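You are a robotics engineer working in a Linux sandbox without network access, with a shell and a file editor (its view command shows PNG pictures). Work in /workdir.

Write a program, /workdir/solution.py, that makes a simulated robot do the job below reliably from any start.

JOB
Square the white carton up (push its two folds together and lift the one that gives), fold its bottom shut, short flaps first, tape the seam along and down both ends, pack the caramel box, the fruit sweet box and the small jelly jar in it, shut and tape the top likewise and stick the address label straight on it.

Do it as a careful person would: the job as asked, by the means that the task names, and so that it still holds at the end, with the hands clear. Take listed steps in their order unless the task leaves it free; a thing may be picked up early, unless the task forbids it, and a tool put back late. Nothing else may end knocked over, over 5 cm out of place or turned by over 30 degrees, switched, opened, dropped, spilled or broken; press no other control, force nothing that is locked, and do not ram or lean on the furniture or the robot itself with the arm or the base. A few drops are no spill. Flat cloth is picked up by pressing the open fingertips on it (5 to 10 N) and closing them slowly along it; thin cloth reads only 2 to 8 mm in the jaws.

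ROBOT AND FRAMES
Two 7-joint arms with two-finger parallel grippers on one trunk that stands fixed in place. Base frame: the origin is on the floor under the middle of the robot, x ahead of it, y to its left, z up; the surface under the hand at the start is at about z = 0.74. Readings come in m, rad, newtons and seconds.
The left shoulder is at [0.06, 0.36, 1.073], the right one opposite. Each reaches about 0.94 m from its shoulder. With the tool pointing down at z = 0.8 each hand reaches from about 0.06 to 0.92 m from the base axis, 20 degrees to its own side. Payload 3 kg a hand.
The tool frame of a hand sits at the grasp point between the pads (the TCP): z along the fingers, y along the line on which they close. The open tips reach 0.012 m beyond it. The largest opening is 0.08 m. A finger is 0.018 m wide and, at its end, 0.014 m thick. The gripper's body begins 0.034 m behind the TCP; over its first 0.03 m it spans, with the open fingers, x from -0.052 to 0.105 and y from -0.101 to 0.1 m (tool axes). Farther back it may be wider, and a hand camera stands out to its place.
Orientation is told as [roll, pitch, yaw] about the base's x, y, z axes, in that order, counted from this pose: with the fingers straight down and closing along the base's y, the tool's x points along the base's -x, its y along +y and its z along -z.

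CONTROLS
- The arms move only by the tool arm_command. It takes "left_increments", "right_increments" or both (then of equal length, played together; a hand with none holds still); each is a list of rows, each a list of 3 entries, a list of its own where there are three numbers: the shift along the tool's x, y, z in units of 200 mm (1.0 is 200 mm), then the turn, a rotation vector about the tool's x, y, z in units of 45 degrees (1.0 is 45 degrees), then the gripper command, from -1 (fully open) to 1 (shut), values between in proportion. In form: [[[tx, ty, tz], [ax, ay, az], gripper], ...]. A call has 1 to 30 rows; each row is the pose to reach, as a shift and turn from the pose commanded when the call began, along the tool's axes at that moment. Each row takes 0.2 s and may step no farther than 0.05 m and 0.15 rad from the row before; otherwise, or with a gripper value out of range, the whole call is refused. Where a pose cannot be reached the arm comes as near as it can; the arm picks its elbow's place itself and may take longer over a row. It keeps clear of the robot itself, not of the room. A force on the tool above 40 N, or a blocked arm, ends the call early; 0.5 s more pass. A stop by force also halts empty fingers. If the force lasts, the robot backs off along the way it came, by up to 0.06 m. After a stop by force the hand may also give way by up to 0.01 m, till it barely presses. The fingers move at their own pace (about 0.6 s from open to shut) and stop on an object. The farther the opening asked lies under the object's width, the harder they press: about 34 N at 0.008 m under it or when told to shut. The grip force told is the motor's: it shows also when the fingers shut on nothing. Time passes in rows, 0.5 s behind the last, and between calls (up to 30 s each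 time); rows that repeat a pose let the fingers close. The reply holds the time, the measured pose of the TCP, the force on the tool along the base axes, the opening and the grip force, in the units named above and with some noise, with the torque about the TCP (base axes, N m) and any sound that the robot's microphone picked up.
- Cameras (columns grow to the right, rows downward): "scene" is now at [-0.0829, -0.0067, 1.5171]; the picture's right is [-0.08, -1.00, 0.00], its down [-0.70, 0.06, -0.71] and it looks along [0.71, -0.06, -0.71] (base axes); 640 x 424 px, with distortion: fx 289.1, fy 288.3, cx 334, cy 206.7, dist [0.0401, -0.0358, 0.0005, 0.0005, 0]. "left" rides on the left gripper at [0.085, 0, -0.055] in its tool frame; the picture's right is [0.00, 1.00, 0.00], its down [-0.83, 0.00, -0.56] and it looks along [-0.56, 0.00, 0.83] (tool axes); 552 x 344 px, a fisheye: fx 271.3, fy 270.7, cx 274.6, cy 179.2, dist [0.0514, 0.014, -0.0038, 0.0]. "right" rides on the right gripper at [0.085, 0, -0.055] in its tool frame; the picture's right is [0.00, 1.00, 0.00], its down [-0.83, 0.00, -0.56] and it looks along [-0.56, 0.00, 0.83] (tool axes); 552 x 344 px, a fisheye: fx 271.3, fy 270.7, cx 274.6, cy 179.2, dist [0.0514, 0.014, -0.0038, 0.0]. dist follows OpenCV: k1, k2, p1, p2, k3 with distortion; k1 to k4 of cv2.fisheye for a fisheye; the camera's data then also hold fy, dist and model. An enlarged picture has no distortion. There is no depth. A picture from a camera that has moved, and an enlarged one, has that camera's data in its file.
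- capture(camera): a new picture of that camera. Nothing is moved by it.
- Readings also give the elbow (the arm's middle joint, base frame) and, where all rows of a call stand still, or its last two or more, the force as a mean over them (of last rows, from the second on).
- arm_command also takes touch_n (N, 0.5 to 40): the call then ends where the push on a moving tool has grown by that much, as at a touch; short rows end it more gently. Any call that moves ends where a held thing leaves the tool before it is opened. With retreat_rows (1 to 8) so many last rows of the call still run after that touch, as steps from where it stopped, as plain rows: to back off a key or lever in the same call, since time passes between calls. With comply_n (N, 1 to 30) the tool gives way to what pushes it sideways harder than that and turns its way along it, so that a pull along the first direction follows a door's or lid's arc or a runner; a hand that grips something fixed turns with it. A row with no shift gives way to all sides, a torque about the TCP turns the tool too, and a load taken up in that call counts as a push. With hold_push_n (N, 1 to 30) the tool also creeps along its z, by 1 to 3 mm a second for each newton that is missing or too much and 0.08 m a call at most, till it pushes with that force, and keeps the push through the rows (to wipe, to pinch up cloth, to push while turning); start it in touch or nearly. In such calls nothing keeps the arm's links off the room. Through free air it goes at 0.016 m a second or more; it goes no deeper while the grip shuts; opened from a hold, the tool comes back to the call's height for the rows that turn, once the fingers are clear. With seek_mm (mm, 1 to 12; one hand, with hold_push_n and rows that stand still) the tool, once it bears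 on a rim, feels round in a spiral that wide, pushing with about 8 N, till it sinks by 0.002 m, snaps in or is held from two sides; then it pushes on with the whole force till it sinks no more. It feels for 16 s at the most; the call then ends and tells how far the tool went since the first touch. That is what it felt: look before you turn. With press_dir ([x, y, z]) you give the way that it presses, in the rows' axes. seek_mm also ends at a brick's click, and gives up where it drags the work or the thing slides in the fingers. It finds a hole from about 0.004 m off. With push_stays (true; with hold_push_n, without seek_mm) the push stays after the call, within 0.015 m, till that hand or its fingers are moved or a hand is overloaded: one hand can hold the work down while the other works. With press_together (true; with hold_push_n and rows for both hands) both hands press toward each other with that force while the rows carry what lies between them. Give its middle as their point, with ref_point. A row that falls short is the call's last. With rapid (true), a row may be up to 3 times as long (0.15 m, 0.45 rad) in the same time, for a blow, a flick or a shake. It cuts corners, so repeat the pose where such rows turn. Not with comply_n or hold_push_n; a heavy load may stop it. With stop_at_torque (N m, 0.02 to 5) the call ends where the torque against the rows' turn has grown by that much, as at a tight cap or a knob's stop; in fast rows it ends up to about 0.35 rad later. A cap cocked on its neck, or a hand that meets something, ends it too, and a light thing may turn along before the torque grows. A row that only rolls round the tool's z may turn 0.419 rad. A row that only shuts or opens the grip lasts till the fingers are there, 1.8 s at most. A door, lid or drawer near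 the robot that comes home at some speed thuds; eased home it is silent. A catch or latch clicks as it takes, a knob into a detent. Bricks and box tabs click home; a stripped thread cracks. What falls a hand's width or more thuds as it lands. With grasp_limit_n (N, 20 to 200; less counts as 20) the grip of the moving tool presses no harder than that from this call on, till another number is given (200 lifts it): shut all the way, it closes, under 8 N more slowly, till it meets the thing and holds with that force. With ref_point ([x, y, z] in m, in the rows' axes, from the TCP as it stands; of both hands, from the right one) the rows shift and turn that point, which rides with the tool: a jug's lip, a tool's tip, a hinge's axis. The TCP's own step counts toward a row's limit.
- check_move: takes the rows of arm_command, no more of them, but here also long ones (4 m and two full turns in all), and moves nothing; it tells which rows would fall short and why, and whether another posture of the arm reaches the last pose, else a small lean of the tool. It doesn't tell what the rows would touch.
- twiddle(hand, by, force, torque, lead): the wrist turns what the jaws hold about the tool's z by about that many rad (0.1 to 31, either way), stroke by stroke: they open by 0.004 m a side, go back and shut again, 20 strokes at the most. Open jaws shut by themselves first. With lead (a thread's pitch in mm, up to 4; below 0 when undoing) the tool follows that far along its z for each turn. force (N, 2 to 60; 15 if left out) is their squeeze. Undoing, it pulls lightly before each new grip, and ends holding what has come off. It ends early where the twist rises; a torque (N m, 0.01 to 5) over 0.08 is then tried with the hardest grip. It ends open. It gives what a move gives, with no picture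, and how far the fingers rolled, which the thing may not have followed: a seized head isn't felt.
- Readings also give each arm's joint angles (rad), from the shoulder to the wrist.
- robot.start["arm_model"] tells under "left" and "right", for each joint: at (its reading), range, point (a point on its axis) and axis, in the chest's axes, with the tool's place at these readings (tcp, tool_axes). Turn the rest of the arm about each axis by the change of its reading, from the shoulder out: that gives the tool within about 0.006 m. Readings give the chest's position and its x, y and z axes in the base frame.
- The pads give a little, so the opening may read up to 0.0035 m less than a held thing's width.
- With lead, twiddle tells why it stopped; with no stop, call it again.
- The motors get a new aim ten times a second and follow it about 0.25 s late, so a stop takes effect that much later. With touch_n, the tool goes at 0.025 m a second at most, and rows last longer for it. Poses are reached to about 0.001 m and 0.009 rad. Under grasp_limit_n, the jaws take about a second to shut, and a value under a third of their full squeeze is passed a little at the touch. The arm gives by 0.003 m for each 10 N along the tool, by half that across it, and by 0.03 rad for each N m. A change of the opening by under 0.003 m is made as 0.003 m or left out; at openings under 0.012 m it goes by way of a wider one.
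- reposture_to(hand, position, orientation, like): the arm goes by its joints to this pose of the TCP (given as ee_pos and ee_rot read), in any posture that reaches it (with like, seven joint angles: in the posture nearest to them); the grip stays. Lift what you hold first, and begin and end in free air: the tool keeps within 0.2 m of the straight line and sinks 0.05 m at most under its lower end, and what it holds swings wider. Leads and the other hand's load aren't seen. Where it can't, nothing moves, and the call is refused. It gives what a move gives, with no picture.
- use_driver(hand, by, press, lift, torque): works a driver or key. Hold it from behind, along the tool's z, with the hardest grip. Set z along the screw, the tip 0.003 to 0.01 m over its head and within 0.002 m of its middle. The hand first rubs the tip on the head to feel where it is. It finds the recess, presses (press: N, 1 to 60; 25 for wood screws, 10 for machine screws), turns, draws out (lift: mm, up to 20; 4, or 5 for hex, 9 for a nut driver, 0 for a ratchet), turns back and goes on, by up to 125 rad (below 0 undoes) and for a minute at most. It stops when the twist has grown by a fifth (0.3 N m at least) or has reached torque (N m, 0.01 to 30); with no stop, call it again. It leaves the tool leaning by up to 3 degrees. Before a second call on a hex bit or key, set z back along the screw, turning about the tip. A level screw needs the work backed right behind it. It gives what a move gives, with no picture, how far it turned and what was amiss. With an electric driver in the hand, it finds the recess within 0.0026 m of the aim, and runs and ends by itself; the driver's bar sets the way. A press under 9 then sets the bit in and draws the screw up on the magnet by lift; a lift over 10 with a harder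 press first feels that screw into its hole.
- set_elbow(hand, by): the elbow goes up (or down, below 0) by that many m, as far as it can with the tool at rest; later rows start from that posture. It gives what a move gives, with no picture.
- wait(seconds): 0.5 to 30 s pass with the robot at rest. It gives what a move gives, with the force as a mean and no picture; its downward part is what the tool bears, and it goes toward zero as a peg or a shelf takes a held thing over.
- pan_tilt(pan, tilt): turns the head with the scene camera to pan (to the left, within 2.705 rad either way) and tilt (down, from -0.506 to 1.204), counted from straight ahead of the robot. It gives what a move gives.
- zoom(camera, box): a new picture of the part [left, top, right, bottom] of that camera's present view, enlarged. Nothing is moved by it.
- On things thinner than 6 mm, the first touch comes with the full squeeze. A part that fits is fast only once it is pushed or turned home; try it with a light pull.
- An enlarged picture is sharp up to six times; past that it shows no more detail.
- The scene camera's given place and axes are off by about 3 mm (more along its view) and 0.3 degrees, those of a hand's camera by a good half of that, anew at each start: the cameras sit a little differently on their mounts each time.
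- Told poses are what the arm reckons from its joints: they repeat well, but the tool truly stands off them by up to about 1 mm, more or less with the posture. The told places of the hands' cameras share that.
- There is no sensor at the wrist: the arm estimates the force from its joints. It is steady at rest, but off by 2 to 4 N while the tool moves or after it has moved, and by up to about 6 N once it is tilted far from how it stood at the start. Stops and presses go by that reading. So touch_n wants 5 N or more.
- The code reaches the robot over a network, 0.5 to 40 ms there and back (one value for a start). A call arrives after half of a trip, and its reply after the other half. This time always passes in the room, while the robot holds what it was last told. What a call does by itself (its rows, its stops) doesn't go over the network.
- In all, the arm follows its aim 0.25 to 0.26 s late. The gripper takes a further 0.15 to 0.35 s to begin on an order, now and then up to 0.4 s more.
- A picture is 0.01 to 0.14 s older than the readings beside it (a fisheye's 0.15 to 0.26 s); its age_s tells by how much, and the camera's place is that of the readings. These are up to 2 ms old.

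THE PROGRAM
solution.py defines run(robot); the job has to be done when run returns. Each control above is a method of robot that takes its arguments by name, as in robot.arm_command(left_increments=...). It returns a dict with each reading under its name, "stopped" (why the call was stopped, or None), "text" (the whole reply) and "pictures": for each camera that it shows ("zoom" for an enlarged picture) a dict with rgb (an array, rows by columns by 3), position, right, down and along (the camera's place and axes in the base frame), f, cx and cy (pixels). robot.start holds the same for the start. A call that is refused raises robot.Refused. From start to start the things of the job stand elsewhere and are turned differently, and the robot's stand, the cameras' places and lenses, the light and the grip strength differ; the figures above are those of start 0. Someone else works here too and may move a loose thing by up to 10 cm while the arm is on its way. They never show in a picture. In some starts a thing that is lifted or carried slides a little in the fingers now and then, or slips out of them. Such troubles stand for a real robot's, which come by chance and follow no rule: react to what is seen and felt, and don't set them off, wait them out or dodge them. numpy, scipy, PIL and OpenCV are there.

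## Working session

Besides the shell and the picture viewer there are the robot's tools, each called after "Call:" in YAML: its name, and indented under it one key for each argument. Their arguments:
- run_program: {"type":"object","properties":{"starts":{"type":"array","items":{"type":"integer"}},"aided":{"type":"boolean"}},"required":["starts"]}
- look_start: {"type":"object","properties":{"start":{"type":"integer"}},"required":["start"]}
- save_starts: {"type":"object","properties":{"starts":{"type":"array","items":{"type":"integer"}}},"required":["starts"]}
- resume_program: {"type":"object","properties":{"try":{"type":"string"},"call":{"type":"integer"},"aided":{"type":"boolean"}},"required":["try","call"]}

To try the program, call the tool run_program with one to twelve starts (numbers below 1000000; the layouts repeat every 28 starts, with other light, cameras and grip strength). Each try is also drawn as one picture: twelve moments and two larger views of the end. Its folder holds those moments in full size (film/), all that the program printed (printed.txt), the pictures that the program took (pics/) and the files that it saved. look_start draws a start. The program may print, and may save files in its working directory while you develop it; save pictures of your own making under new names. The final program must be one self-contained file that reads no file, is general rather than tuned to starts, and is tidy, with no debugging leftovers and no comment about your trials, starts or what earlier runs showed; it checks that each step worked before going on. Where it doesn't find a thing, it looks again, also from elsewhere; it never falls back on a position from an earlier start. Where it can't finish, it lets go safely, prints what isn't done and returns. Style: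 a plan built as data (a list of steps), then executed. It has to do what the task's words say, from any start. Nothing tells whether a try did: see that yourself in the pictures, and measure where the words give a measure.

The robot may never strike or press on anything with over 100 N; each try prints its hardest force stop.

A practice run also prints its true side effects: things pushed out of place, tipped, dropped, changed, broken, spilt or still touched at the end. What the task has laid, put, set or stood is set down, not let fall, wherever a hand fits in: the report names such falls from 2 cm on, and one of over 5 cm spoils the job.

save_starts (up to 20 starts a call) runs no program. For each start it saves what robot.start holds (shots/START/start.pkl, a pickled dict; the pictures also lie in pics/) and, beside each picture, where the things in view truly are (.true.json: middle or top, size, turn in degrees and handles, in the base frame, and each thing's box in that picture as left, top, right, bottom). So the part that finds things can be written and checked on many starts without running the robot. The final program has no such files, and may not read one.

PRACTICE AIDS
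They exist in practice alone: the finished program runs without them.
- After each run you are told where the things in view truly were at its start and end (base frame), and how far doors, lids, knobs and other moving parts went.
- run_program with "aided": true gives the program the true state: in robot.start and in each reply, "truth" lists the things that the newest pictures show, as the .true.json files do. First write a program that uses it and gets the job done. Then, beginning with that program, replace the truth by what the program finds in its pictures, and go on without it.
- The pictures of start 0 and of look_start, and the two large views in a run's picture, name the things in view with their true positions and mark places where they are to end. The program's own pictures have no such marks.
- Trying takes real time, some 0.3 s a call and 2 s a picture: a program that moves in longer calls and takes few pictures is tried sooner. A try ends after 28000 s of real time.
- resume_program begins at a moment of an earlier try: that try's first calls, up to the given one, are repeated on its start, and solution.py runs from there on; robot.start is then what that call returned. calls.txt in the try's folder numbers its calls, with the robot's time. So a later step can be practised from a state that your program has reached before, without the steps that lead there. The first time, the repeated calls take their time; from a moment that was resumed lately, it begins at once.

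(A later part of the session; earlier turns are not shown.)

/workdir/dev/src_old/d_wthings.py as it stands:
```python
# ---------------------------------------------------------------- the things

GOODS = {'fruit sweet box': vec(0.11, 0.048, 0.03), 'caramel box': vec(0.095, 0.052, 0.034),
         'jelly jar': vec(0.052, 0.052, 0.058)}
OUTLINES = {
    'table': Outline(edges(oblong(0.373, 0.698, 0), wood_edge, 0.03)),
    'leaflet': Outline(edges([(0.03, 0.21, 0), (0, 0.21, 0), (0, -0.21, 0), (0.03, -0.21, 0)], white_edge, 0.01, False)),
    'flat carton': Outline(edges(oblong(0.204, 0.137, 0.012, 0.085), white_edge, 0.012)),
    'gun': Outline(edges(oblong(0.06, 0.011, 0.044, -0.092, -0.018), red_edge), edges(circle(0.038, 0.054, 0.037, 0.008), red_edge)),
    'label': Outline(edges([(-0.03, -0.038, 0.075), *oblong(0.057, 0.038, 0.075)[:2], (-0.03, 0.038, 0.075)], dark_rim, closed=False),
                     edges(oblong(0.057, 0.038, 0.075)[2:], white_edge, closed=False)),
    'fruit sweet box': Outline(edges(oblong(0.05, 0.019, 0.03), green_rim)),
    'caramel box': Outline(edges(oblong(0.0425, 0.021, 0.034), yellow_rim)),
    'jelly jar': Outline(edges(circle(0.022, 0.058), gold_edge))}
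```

```bash
cd /workdir && cat src/d_view.py src/d_wthings.py src/e_paths.py
```

```text
# ---------------------------------------------------------------- pictures

class View:
    """A picture with its camera and the balls that cover the robot's own parts."""

    def __init__(self, picture, middles, radii):
        self.data = picture
        self.eye = np.array(picture['position'])
        self.R = np.array([picture['right'], picture['down'], picture['along']])
        self.rgb = np.asarray(picture['rgb'], np.float32)
        outside = norm(middles - self.eye) > radii + 0.01
        self.middles, self.radii = middles[outside] - self.eye, radii[outside]

    def pixels(self, points):
        local = (points - self.eye) @ self.R.T
        x, y = np.moveaxis(local[..., :2] / np.maximum(local[..., 2:], 1e-3), -1, 0)
        r2 = x * x + y * y + 1e-12
        k = self.data.get('dist')
        if self.data.get('model') == 'fisheye':
            t = np.arctan(np.sqrt(r2))
            x, y = np.array([x, y]) * t * np.polyval([*k[::-1], 1], t * t) / np.sqrt(r2)
        elif k is not None:
            scale = np.polyval([k[4], k[1], k[0], 1], np.minimum(r2, 2.2))
            x, y = (x * scale + 2 * k[2] * x * y + k[3] * (r2 + 2 * x * x),
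                    y * scale + 2 * k[3] * x * y + k[2] * (r2 + 2 * y * y))
        return self.data['cx'] + self.data['f'] * x, self.data['cy'] + self.data.get('fy', self.data['f']) * y

    def hidden(self, points):
        rays = (points - self.eye).astype(np.float32)
        far = norm(rays)
        hit = np.zeros(far.shape, bool)
        for middle, radius in zip(self.middles.astype(np.float32), self.radii):
            depth = rays @ middle / far
            hit |= (depth > np.sqrt(middle @ middle - radius ** 2)) & (depth < far)
        return hit

    def colours(self, points):
        """The colour in which each point shows; not a number outside the picture or behind the robot."""
        x, y = self.pixels(points)
        rgb = np.stack([ndimage.map_coordinates(self.rgb[..., i], [y, x], order=1, cval=np.nan) for i in range(3)], -1)
        rgb[self.hidden(points)] = np.nan
        return rgb


def plane(box, size):
    """A grid of points over the top of a box."""
    a, b = (np.arange(-h, h + size / 2, size) for h in box.half[:2])
    return box.at(0, 0, box.half[2]) + a[:, None, None] * box.R[:, 0] + b[:, None] * box.R[:, 1]


def ramp(value, low, high):
    return np.clip((value - low) / (high - low), 0, 1)


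def tint(rgb, a, b):
    """How much stronger one channel is than another."""
    return np.log((rgb[..., a] + 6) / (rgb[..., b] + 6))


# How well the colours inside and outside of an edge suit each kind of edge, from 0 to 1.

def any_edge(inside, outside):
    return ramp(norm(np.log((inside + 10) / (outside + 10))), 0.08, 0.45)


def white_edge(inside, outside):
    return ramp(np.log((inside[..., 2] + 10) / (outside[..., 2] + 10)), 0.05, 0.35) * ramp(tint(inside, 0, 2), 0.5, 0.3)


def yellow_rim(inside, outside):
    yellow = ramp(tint(outside, 1, 2) - tint(outside, 0, 1), 0.05, 0.3) * ramp(tint(outside, 0, 1) - tint(inside, 0, 1), 0, 0.06)
    return white_edge(inside, outside) * yellow


def green_rim(inside, outside):
    return white_edge(inside, outside) * ramp(tint(outside, 1, 0) - tint(inside, 1, 0), -0.02, 0.08)


def dark_rim(inside, outside):
    return ramp(np.log((inside[..., 0] + 10) / (outside[..., 0] + 10)), 0.2, 0.7) * ramp(tint(outside, 0, 2), 0.25, 0.05)


def red_edge(inside, outside):
    return ramp(tint(inside, 0, 1) - tint(outside, 0, 1), 0.05, 0.3) * ramp(tint(inside, 0, 1), 0.55, 0.8)


def gold_edge(inside, outside):
    gold = ramp(tint(inside, 1, 2) - tint(inside, 0, 1), 0.0, 0.2) * ramp(tint(inside, 0, 1), 0.5, 0.38)
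    return any_edge(inside, outside) * np.maximum(gold, ramp(inside[..., 0], 205, 230))


def wood_edge(inside, outside):
    return any_edge(inside, outside) * ramp(tint(inside, 0, 2), 0.1, 0.25)


class Outline:
    """Points on the edges of a thing, each with its way along the edge, its way outward and its kind of edge."""

    def __init__(self, *parts):
        self.points, self.along, self.out, self.kinds = (np.concatenate(column) for column in zip(*parts))

    def moved(self, pose):
        return Outline((self.points @ pose.R.T + pose.p, self.along @ pose.R.T, self.out @ pose.R.T, self.kinds))

    def outward(self, eye):
        """For each point, the way across the edge and out of the thing as it is seen from the eye."""
        across = unit(np.cross(self.along, self.points - eye))
        return across * np.sign((across * self.out).sum(1, keepdims=True))


class Panels:
    """The outline of white panels, each given by a corner and two sides."""

    def __init__(self, panels):
        self.panels = np.array(panels)
        corner, a, b = self.panels.transpose(1, 0, 2)
        starts, sides = np.vstack([corner, corner + b, corner, corner + a]), np.vstack([a, a, b, b])
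        self.points = (starts[:, None] + np.linspace(0.1, 0.9, 8)[:, None] * sides[:, None]).reshape(-1, 3)
        self.along = np.repeat(sides, 8, 0)
        self.kinds = [white_edge] * len(self.points)

    def covers(self, eye, points):
        corner, a, b = self.panels.transpose(1, 0, 2)
        depth, s, t = np.linalg.inv(np.stack([corner - eye, a, b], 2)).transpose(1, 0, 2) @ (points - eye).T
        return ((s > 0) & (s < depth) & (t > 0) & (t < depth)).any(0)[:, None]

    def outward(self, eye):
        """As for an outline, but nought where a panel lies on both sides of the edge."""
        across = unit(np.cross(self.along, self.points - eye))
        return across * (1.0 * self.covers(eye, self.points - 0.003 * across) - self.covers(eye, self.points + 0.003 * across))


def edges(corners, kind, spacing=0.008, closed=True):
    """Part of an outline: level edges that run anticlockwise."""
    corners = np.array(corners, float)
    points, along = [], []
    for a, b in zip(corners, np.roll(corners, -1, 0)[:None if closed else -1]):
        count = max(1, round(norm(b - a) / spacing))
        points += [a + (b - a) * (i + 0.5) / count for i in range(count)]
        along += [unit(b - a)] * count
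    return points, along, np.cross(along, Z), [kind] * len(points)


def oblong(a, b, z, x=0.0, y=0.0):
    return [(x + a, y - b, z), (x + a, y + b, z), (x - a, y + b, z), (x - a, y - b, z)]


def circle(radius, z, x=0.0, y=0.0):
    return [(x + radius * cos(a), y + radius * sin(a), z) for a in range(0, 360, 15)]


def spot(view, outline, area, yaws, cell=0.003, skip=()):
    """The best place (x, y, yaw) for an outline within an area, and how well it suits there."""
    margin = int(norm(outline.points[:, :2]).max() / cell) + 2
    level = TABLE + outline.points[:, 2].mean()
    grid = plane(Box((*area.c[:2], level), area.R, (*(area.half[:2] + margin * cell), 0)), cell)
    rgb = view.colours(grid)
    for box, level in product(skip, (0, 0.95)):
        height = box.c[2] + level * box.half[2]
        rgb[distance([box], view.eye + (grid - view.eye) * (height - view.eye[2]) / (grid[..., 2:] - view.eye[2])) < 0] = np.nan
    shifted = [cv2.warpAffine(rgb, np.float32([[1, 0, 1.2 * sin(a)], [0, 1, 1.2 * cos(a)]]), rgb.shape[1::-1])
               for a in range(0, 360, 30)]
    suits = {kind: [cv2.blur(cv2.dilate(np.nan_to_num(kind(shifted[k], shifted[k - 6])), np.ones((2, 2))), (2, 2), anchor=(0, 0))
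                    for k in range(12)] for kind in set(outline.kinds)}
    rows, columns = np.array(grid.shape[:2]) - 2 * margin
    best = (-1, None)
    for yaw in yaws:
        R = area.R.T @ turn(Z, yaw)
        total = np.zeros((rows, columns), np.float32)
        for point, out, kind in zip(outline.points @ R.T, outline.out @ R.T, outline.kinds):
            i, j = np.round(point[:2] / cell).astype(int) + margin
            total += suits[kind][round(heading(out) / 30)][i:i + rows, j:j + columns]
        i, j = np.unravel_index(total.argmax(), total.shape)
        if total[i, j] > best[0]:
            best = total[i, j], vec(*grid[i + margin, j + margin, :2], yaw)
    return best[1], best[0] / len(outline.points)


def hunt(view, model, guess):
    """The place (x, y, yaw) near the guess at which a model of panels suits best."""
    shifts = vec(*product(steps(-0.15, 0.15, 0.012), steps(-0.15, 0.15, 0.012), [0]))
    best = (-1, None)
    for yaw in guess[2] + steps(-48, 48, 6):
        panels = model(*guess[:2], yaw, *guess[3:])
        across = 0.008 * panels.outward(view.eye)
        rim = norm(across) > 0
        inside, outside = (view.colours(shifts[:, None] + (panels.points + side * across)[rim]) for side in (-1, 1))
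        scores = np.nan_to_num(white_edge(inside, outside), nan=0.3).mean(1)
        if scores.max() > best[0]:
            best = scores.max(), vec(*(guess[:2] + shifts[scores.argmax(), :2]), yaw)
    return best[1]


def fit(views, model, guess, doubt, reach=0.008):
    """The numbers that lay the model's outline on the edges in the views, and the share of it that is found."""
    values = guess = np.array(guess, float)
    for span in (reach, reach / 2, 0.003):
        outline, marks, seen = model(*values), [], 0
        for view in views:
            across = outline.outward(view.eye)
            pixel = np.median(norm(outline.points - view.eye)) / view.data['f']
            offsets = np.arange(-span - pixel, span + 1.01 * pixel, pixel / 4)
            rgb = view.colours(outline.points[:, None] + offsets[:, None] * across[:, None])
            inside, outside, offsets = rgb[:, :-8], rgb[:, 8:], offsets[4:-4]
            strength = norm(inside - outside)
            shown = np.isfinite(strength).all(1) & (norm(across) > 0)
            suits = np.array([kind(i, o) for kind, i, o in zip(outline.kinds, inside, outside)])
            strength = np.nan_to_num(strength * (ndimage.maximum_filter1d(np.nan_to_num(suits), 7) > 0.15))
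            pick = (strength * np.exp(-0.5 * (offsets / span) ** 2)).argmax(1)
            good = shown & (strength.max(1) > 8)
            marks.append((good, (outline.points + offsets[pick, None] * across)[good], across[good]))
            seen += shown.sum()

        def misses(values):
            points = model(*values).points
            return np.hstack([((points[good] - mark) * across).sum(1) / 0.0008 for good, mark, across in marks])

        values = least_squares(lambda v: np.hstack([misses(v), (v - guess) / doubt]), values, loss='cauchy', x_scale=doubt).x
    return values, (np.abs(misses(values)) < 2.5).sum() / max(seen, 0.4 * len(outline.points))


# ---------------------------------------------------------------- the things
# The carton's axes are u (along its long walls, to the right), w (level, away from the robot) and up.

LONG, WIDE, HIGH, FLAP, CARD = 0.12, 0.085, 0.053, 0.086, 0.0035    # half lengths of the walls; flap; thickness
FOLDS = (-0.122, 0.292)     # where the flat carton ends along u
FLAT = 2    # the angle of its short walls as it comes
CARAMEL, FRUIT, JAR = 'caramel box', 'fruit sweet box', 'jelly jar'
GOODS = {CARAMEL: vec(0.095, 0.052, 0.034), FRUIT: vec(0.11, 0.048, 0.03), JAR: vec(0.052, 0.052, 0.058)}


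def block(x, y, z):
    """The box that spans these three ranges."""
    return Box(np.mean([x, y, z], 1), np.eye(3), np.ptp([x, y, z], axis=1) / 2)


def goods_blocks(name):
    length, width, height = GOODS[name]
    return [block((-length / 2, length / 2), (-width / 2, width / 2), (0, height))]


# Each thing that lies on the table: its outline, the turns and the grid to search with, and the blocks that it fills.
Thing = namedtuple('Thing', 'outline yaws cell blocks')
THINGS = {
    'table': Thing(
        Outline(edges(oblong(0.373, 0.698, 0), wood_edge, 0.03)), range(-25, 26), 0.008,
        [block((-0.378, 0.4), (-0.7, 0.7), (-0.7, 0)), block((0.19, 0.4), (-0.7, 0.7), (0, 0.34)),
         block((0.4, 1), (-2, 2), (-0.7, 2)), block((-2, 1), (-2, -0.98), (-0.7, 2))]),
    'leaflet': Thing(
        Outline(edges([(0.03, 0.21, 0), (0, 0.21, 0), (0, -0.21, 0), (0.03, -0.21, 0)], white_edge, 0.01, False)),
        range(-44, 45, 2), 0.005, [block((0.033 * i, 0.2), (-0.21, 0.21), (0, 0.067 * (i + 1))) for i in range(4)]),
    'flat carton': Thing(
        Outline(edges([(0.2875, -0.139, 0.0135), (0.2875, 0.139, 0.0135), (0.05, 0.139, 0.012), (-0.119, 0.139, 0.0035),
                       (-0.119, -0.139, 0.0035), (0.05, -0.139, 0.012)], white_edge, 0.012)),
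        range(-140, -39, 2), 0.006, [block(FOLDS, (-0.139, 0.139), (0, 0.014))]),
    'tape gun': Thing(
        Outline(edges(oblong(0.06, 0.011, 0.044, -0.092, -0.018), red_edge), edges(circle(0.038, 0.054, 0.037, 0.008), red_edge)),
        range(-75, 76, 3), 0.003,
        [block((-0.154, -0.017), (-0.031, -0.005), (0, 0.048)), block((-0.017, 0.091), (-0.05, 0.063), (0, 0.058)),
         block((0.091, 0.154), (-0.063, -0.01), (0, 0.058))]),
    'label': Thing(
        Outline(edges([(-0.03, -0.038, 0.075), *oblong(0.057, 0.038, 0.075)[:2], (-0.03, 0.038, 0.075)], dark_rim, closed=False),
                edges(oblong(0.057, 0.038, 0.075)[2:], white_edge, closed=False)),
        range(-76, 77, 4), 0.003,
        [block((-0.034, 0.086), (-0.061, 0.061), (0, 0.076)), block((-0.057, 0), (-0.038, 0.038), (0.07, 0.076))]),
    FRUIT: Thing(Outline(edges(oblong(0.05, 0.019, 0.03), green_rim)), range(0, 180, 5), 0.003, goods_blocks(FRUIT)),
    CARAMEL: Thing(Outline(edges(oblong(0.0425, 0.021, 0.034), yellow_rim)), range(0, 180, 5), 0.003, goods_blocks(CARAMEL)),
    JAR: Thing(Outline(edges(circle(0.022, 0.058), gold_edge)), [0], 0.003, goods_blocks(JAR))}


def placed(blocks, pose):
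    return [Box(pose.at(*box.c), pose.R @ box.R, box.half) for box in blocks]


def prism(corner, a, b, c):
    """The six sides of a slanted block."""
    return [(corner + shift * k, p, q) for shift, p, q in ((a, b, c), (b, a, c), (c, a, b)) for k in (0, 1)]


def lying_tube(x, y, yaw, angle):
    """The opened carton on its front wall, with the short walls at this angle to it."""
    pose = laid(x, y, yaw)
    u, w, _ = pose.R.T
    half = LONG + CARD / sin(max(angle, 60))
    return Panels(prism(pose.at(-half, -HIGH - FLAP + 0.001, 0), 2 * half * u, 2 * (HIGH + FLAP - 0.001) * w,
                        2 * WIDE * (u * cos(angle) + Z * sin(angle)) + 2 * CARD * Z))


class Carton:
    """The carton as it stands: its place, its height when shut, and how far its upper flaps are folded."""

    def __init__(self, place, height, short=0.0, long=0.0):
        self.place, self.height, self.short, self.long = vec(*place), height, short, long
        self.pose = laid(*place) + Z * height
        self.at = self.pose.at
        self.u, self.w, _ = self.pose.R.T

    def changed(self, **changes):
        return Carton(**dict(place=self.place, height=self.height, short=self.short, long=self.long) | changes)

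    def panels(self, x, y, yaw, skew=0.0, *bends):
        """Its outline at another place, out of square by so much, and with each flap bent a little further."""
        top = laid(x, y, yaw) + Z * self.height
        u, w = top.R[:, 0], turn(Z, skew) @ top.R[:, 1]
        a, b = u * (LONG + CARD), w * (WIDE + CARD)
        panels = prism(top.p - a - b - Z * CARD / 2, 2 * a, 2 * b, Z * (CARD - self.height))
        hinges = [(s * u, LONG, w * WIDE, 1.5, self.short) for s in (-1, 1)] + [(s * w, WIDE, u * LONG, 0.5, self.long) for s in (-1, 1)]
        for (out, reach, half, layers, angle), bend in zip(hinges, bends or [0] * 4):
            along = Z * cos(angle + bend) - out * sin(angle + bend)
            outside = out * cos(angle + bend) + Z * sin(angle + bend)
            panels.append((top.p + out * reach + (out / 2 + outside / 2 - Z * layers) * CARD - half, 2 * half, along * FLAP))
        return Panels(panels)

    def blocks(self):
        """Its walls and flaps, and its middle once the short flaps are down."""
        panels = self.panels(*self.place).panels
        return [Box(corner + (a + b) / 2, axes(np.cross(a, b), a), (norm(a) / 2, norm(b) / 2, 0))
                for corner, a, b in (panels if self.short else np.delete(panels, 4, 0))]


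# ---------------------------------------------------------------- paths of the hands

TIP, TIP_HALF, TIP_THICK = 0.012, 0.0088, 0.014
GUN_GRIP = Pose((-0.041, -0.018, 0.029), axes(vec(sin(25), 0, -cos(25)), X), 0.045)
GUN_ROLLER, GUN_HUB = vec(0.141, -0.05, 0.029), vec(0.037, 0.008, 0.054)
GUN_BALLS = [*((0.037 + 0.026 * cos(a), 0.008 + 0.026 * sin(a), 0.029, 0.034) for a in range(0, 360, 72)),
             (0.125, -0.04, 0.029, 0.03), (-0.138, -0.018, 0.029, 0.02), (-0.1, -0.018, 0.029, 0.02)]
ROLLER, TAIL = 0.0125, 0.055    # the roller's radius; how far the tape runs down each end
GUN_TILTS = (110, 26, 10, 60)    # how far the gun points down: at the right wall, at the seam's end, at the left wall, to cut
ROLLER_PUSH = (9, 6.5, 5.6)    # how hard the roller presses, in N: less the farther it is to the side of the jaws
PUSH_GIVE, TWIST_GIVE = 0.0004, 2.5    # how far arm and grip yield: m for each N, degrees for each N m
PAD = 0.025    # the length over which the pads bear on the gun's handle
LABEL_ASIDE = 0.042    # how far from the seam the label's middle lies


def leaning(toward, deg, camera):
    """Tool axes with the fingers down and the wrist leaning toward a level direction."""
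    return axes(-Z * cos(deg) - toward * sin(deg), camera)


def tip_at(point, R, way, opening=0.0):
    """The hand whose fingertips, pressing this way, just touch the point."""
    return Pose(point - R @ vec(np.sign(R[:, 0] @ way) * TIP_HALF, 0, TIP), R, opening)


def drag_paths(pose, goal, point, opening=0.06):
    """The open fingertips come down on this point of a thing and take it to the goal."""
    touches = [tip_at(vec(*point), leaning(out, lean, -out), -Z, opening)
               for lean in (0, 25) for a in range(0, 360, 45) for out in [turn(Z, a) @ X]]
    return [[pose @ t + Z * 0.16, pose @ t + Z * 0.003, goal @ t + Z * 0.003, goal @ t + Z * 0.16] for t in touches]


def backstop(flat, angle):
    """The left hand at the left fold of the lying carton, leaning away once that is well open."""
    u = flat.R[:, 0]
    return tip_at(flat.at(FOLDS[0] - 0.026, 0, 0), leaning(-u, 8 if angle < 45 else 25, -u), -Z)


def lifted_fold(flat, angle):
    """The right hand at the right fold, with the short wall raised so far."""
    u = flat.R[:, 0]
    return tip_at(flat.at(LONG + 2 * WIDE * cos(angle), 0, CARD + 2 * WIDE * sin(angle)), leaning(u, 25, -u), -u)


def opening_paths(flat, angle=FLAT):
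    before, aside = lifted_fold(flat, angle) + flat.R[:, 0] * 0.012, backstop(flat, 90) - flat.R[:, 0] * 0.2 + Z * 0.15
    return {'left': [[backstop(flat, angle) + Z * 0.1, *(backstop(flat, a) + Z * 0.006 for a in [angle] + [90] * 9), aside]],
            'right': [[before + Z * 0.1, before + Z * 0.006, *(lifted_fold(flat, a) for a in steps(angle + 6, 134, 8)),
                       lifted_fold(flat, 134) - flat.R[:, 0] * 0.03]]}


def on_tube(flat, angle, toward):
    """The open hand on the upper wall of the lying carton."""
    out = turn(Z, toward) @ flat.R[:, 0]
    return tip_at(flat.at(0.095 + 2 * WIDE * cos(angle), 0, 2 * CARD + 2 * WIDE * sin(angle)), leaning(out, 10, out), -Z, 0.06)


def stand_up_path(flat, angle, goal, hand, slant):
    """Pinches the upper flap of the lying carton and stands the carton at the goal with that flap up."""
    u, w, _ = flat.R.T
    middle = flat.at(WIDE * cos(angle), 0, CARD + WIDE * sin(angle))
    pinch = Pose(flat.at(2 * WIDE * cos(angle), 0.02 - HIGH - FLAP, 1.5 * CARD + 2 * WIDE * sin(angle)),
                 turn(Z, SIDE[hand] * slant) @ axes(w, SIDE[hand] * u), 0.04)
    shift, swing = vec(*goal[:2], TABLE + HIGH + FLAP) - middle, wrap(goal[2] - heading(u))
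    carry = [pinch.jaws(0).turned(turn(Z, swing * k) @ turn(u, -90 * k), middle) + shift * k + Z * (0.085 - 0.05 * k ** 4)
             for k in steps(0, 1, 0.04)]
    return [pinch - w * 0.06, pinch, *carry, carry[-1] - Z * 0.03]


def stand_up_paths(flat, angle, goal, hand):
    return [stand_up_path(flat, angle, goal, hand, slant) for slant in (0, 15, -15)]


def push_paths(carton, goal, out):
    """The open fingertips push on the wall that faces this way, in the carton's axes, till the carton stands at the goal."""
    point = out * vec(LONG + CARD, WIDE + CARD, 0) + Z * max(0.075, carton.height - 0.09)
    styles = ((0, 1), (0, -1)) if carton.long == 90 and carton.height < point[2] + 0.04 else ((45, 1), (70, -1))
    touches = [tip_at(point, leaning(out, lean, camera * out), -out, 0.08) for lean, camera in styles]
    start, end, off = laid(*carton.place), laid(*goal), out * 0.04 + Z * 0.02
    return [[start @ (touch + off), start @ touch, end @ touch, end @ (touch + off)] for touch in touches]


def on_flap(hinge, out, angle, reach, R, corners):
    """The open hand with these corners of its fingertips on the outside of a flap that is folded so far."""
    along, normal = Z * cos(angle) - out * sin(angle), out * cos(angle) + Z * sin(angle)
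    corners = np.array(corners) @ R.T
    return Pose(hinge + along * (reach - corners.mean(0) @ along) + normal * (CARD / 2 - (corners @ normal).min()), R, 0.08)


def short_flap_path(carton, hand, camera):
    out = SIDE[hand] * carton.u
    R = leaning(out, 10, camera * carton.w)
    inward = -np.sign(R[:, 1] @ out)
    hinge = carton.at(SIDE[hand] * (LONG + CARD / 2), -camera * 0.026, -1.5 * CARD)
    arc = [on_flap(hinge, out, a, np.interp(a, [90, 130, 160], [0.05, 0.042, 0.034]), R,
                   [(0, inward * y, TIP) for y in (0.04, 0.04 + TIP_THICK)]) for a in steps(0, 165, 5)]
    return [arc[0] + out * 0.025] + arc


def short_flap_paths(carton):
    """Both hands have their cameras on the same side, or they would push the carton out of square."""
    return {hand: [short_flap_path(carton, hand, camera) for camera in (1, -1)] for hand in HANDS} | {'alike': True}


def long_flap_path(carton, hand, lean, camera):
    out = -SIDE[hand] * carton.w
    R = leaning(out, lean, camera * out)
    arc = [on_flap(carton.at(0, 0, -CARD / 2) + out * (WIDE + CARD / 2), out, a, 0.047, R, [(x, 0, TIP) for x in (-TIP_HALF, TIP_HALF)])
           for a in steps(0, 92, 5)]
    return [arc[0] + out * 0.025] + arc


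def long_flap_paths(carton):
    return {hand: [long_flap_path(carton, hand, *style) for style in ((0, 1), (15, 1), (30, 1), (45, -1))] for hand in HANDS}


def straddle_path(carton):
    """The open left hand comes down on both long flaps."""
    hold = tip_at(carton.at(-0.08, 0, 0), leaning(-carton.u, 20, -carton.u), -Z, 0.08)
    return [hold + Z * 0.08, hold]


def steady_paths(carton):
    """The left hand comes down on the far edge of the top, beside the gun's way."""
    holds = [tip_at(carton.at(along, 0.068, 0), leaning(out, lean, camera * out), -Z, 0.045)
             for along, toward, lean, camera in ((-0.08, 0, 15, 1), (-0.08, 0, 35, 1), (-0.08, 0, 60, -1), (-0.08, 30, 60, -1),
                                                 (-0.08, 30, 45, 1), (0.04, 0, 15, 1), (0.04, 30, 65, -1))
             for out in [turn(Z, toward) @ carton.w]]
    return [[hold + Z * 0.025, hold] for hold in holds]


def tape_legs(carton, grip, extra=0.0):
    """The gun hand's way: to the right wall, up it, on to the top, along the seam, down the left wall to the cut, and off.

    On the walls the hand presses deeper and deeper, by the extra depth in all, since the jaws yield as it goes.
    """
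    def gun(along, height, tilt, facing=None):
        roller, R = carton.at(along, 0, height), axes(-carton.w, carton.u * cos(tilt) - Z * sin(tilt))
        hand = Pose(roller - R @ GUN_ROLLER, R) @ grip.jaws(0)
        if facing is None:
            return hand
        way = -carton.u * cos(facing) - Z * sin(facing)
        lever = np.cross(roller - hand.p, way) @ carton.w
        force = np.interp(abs(lever), (0.07, 0.11, 0.16), ROLLER_PUSH)
        return hand.turned(turn(carton.w, TWIST_GIVE * lever * force), hand.p) + way * PUSH_GIVE * force

    wall, top, (first, middle, last, cut) = LONG + CARD + ROLLER, ROLLER, GUN_TILTS
    return [[gun(wall + 0.05, 0.02, first), gun(wall + 0.03, -TAIL, first), gun(wall + 0.006, -TAIL, first)],
            [gun(wall, -TAIL, first, 0), gun(wall - extra / 3, -TAIL, first, 0), gun(wall - extra, -0.006, first, 0),
             gun(wall + 0.004, -0.002, first), gun(wall - 0.003, top + 0.002, first), gun(LONG - 0.007, top + 0.002, first)],
            [gun(LONG - 0.007, top, first, 90), gun(0.04, top, first, 90), gun(0.04, top + 0.001, first)],
            [*(gun(0.04 - 0.13 * k, top, first + (middle - first) * k, 90) for k in steps(0, 1, 0.034)), gun(-LONG - 0.006, top, middle, 90),
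             gun(-LONG - 0.008, top + 0.003, middle), gun(-wall - 0.008, 0.009, last), gun(-wall - 0.008, -0.007, last)],
            [gun(-wall, -0.007, last, 180), gun(extra / 3 - wall, -TAIL, last, 180), *(gun(-wall, -TAIL, tilt, 180) for tilt in steps(last, cut, 2))],
            [gun(-wall - 0.035, -TAIL, cut)]]


def flip_keys(carton, out):
    """The middle of the grip on the short wall that faces this way, and gap, rise, slant and roll through a flip."""
    wall = carton.pose.p - Z * (CARD / 2 + HIGH + 0.014) + out * (LONG + CARD)
    up, down = TABLE + 0.18 - wall[2], TABLE + CARD / 2 + HIGH + 0.014 - wall[2]
    return wall, ([(0.025, 0, 18, 0)] + [(0, up * k, 18 * (1 - k), 0) for k in steps(0, 1, 0.125)]
                  + [(0, up, 0, roll) for roll in steps(5, 180, 5)]
                  + [(0, up + (down - up) * k, 25 * k, 180) for k in sin(steps(6, 90, 6))] + [(0.03, down, 25, 180)])


def driver_path(carton, sense):
    """The open left hand, which turns the carton over."""
    wall, keys = flip_keys(carton, -carton.u)
    level = Pose(wall - carton.u * TIP, axes(carton.u, -Z), 0.08)
    return [level.turned(turn(carton.u, sense * roll), wall).turned(turn(carton.w, slant), wall + Z * TIP_HALF)
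            - carton.u * gap + Z * rise for gap, rise, slant, roll in keys]


def pivot_path(carton, swing):
    """The shut right hand, on one corner of whose fingers the carton turns."""
    u = carton.u
    wall, keys = flip_keys(carton, u)
    R = turn(u, swing) @ turn(Z, -8) @ leaning(u, 43, u)
    pivot = tip_at(wall + Z * 0.009, R, -u) + R[:, 1] * np.sign(R[:, 1] @ u) * TIP_THICK
    return [pivot + u * gap + Z * rise for gap, rise, _, _ in keys]


def flip_paths(carton):
    return {'left': [driver_path(carton, sense) for sense in (1, -1)], 'right': [pivot_path(carton, swing) for swing in (0, 20, -20, 35)]}


def goods_grip(name, pitch=0, roll=0, offset=0.0, play=0.02):
    _, width, height = GOODS[name]
    return Pose((offset, 0, height - (0.005 if name == JAR else 0.002)), turn(X, roll) @ turn(Y, pitch) @ DOWN, width + play)


# Where each of the goods goes on the carton's floor, how far it is tilted on the way so that the hand fits in, and its grip.
Berth = namedtuple('Berth', 'place tilt detour grip')
BERTHS = {CARAMEL: Berth((0.027, 0.03, 90), -11, 0, goods_grip(CARAMEL, offset=-0.004)),
          FRUIT: Berth((-0.032, -0.019, -90), 20, -0.008, goods_grip(FRUIT, offset=0.008)),
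          JAR: Berth((0.02, -0.05, -90), -9, 0.008, goods_grip(JAR, pitch=-24))}


def packing_path(carton, name, grip):
    place, tilt, detour, _ = BERTHS[name]
    rest = laid(*carton.place) @ Pose((*place[:2], 2 * CARD), turn(Z, place[2]))
    goal = (rest @ grip.jaws(0)).turned(turn(carton.w, tilt), rest.p + carton.u * np.sign(tilt) * GOODS[name][1] / 2)
    entry, aside = goal + carton.u * detour, -0.012 * rest.R[:, 0]
    return [entry + aside + Z * 0.24, entry + aside + Z * 0.17, entry + Z * 0.15, entry + Z * 0.008, goal + Z * 0.007, goal]


# Ways to pinch the label: the side on which the hand's camera is, and how far the hand is turned in the plane of its pads.
PINCHES = [(side, swivel) for swivel in (0, 30, -30, 50) for side in (1, -1)]


def pinching(slope, style):
    """Tool axes with which the label runs down from the pads at this slope."""
    return axes(vec(cos(slope), 0, -sin(slope)), style[0] * Y) @ turn(Y, style[1])


def pinch_path(label, style):
    """The open fingers go round the free end of the label and lift it; shut, they draw it off the feeder."""
    pinch = label @ Pose((-0.048, 0, 0.077), pinching(35, style), 0.03)
    return [pinch + label.R @ vec(x, 0, z) for x, z in ((-0.06, 0.11), (-0.04, 0.01), (0, 0), (0.004, 0.016), (-0.06, 0.11))]


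def label_path(goal, style):
    """Lays the label, far end first, so that its middle comes to lie at the goal."""
    def down(angle):
        return vec(cos(angle), 0, -sin(angle))

    lay = [goal @ Pose(0.055 * X - 0.038 * (down(far) + down(middle)) - 0.029 * down(near), pinching(near, style))
           for far, middle, near in ((53, 48, 35), (25, 48, 45), (0, 40, 52), (0, 20, 58), (0, 4, 62))]
    return [lay[0] + Z * 0.05, *lay, lay[-1] - goal.R @ (0.05 * down(62) + 0.025 * X)]


def label_paths(carton, style):
    return [label_path(carton.pose @ Pose((0, LABEL_ASIDE, 0), turn(Z, yaw)), style) for yaw in (0, 180)]
```

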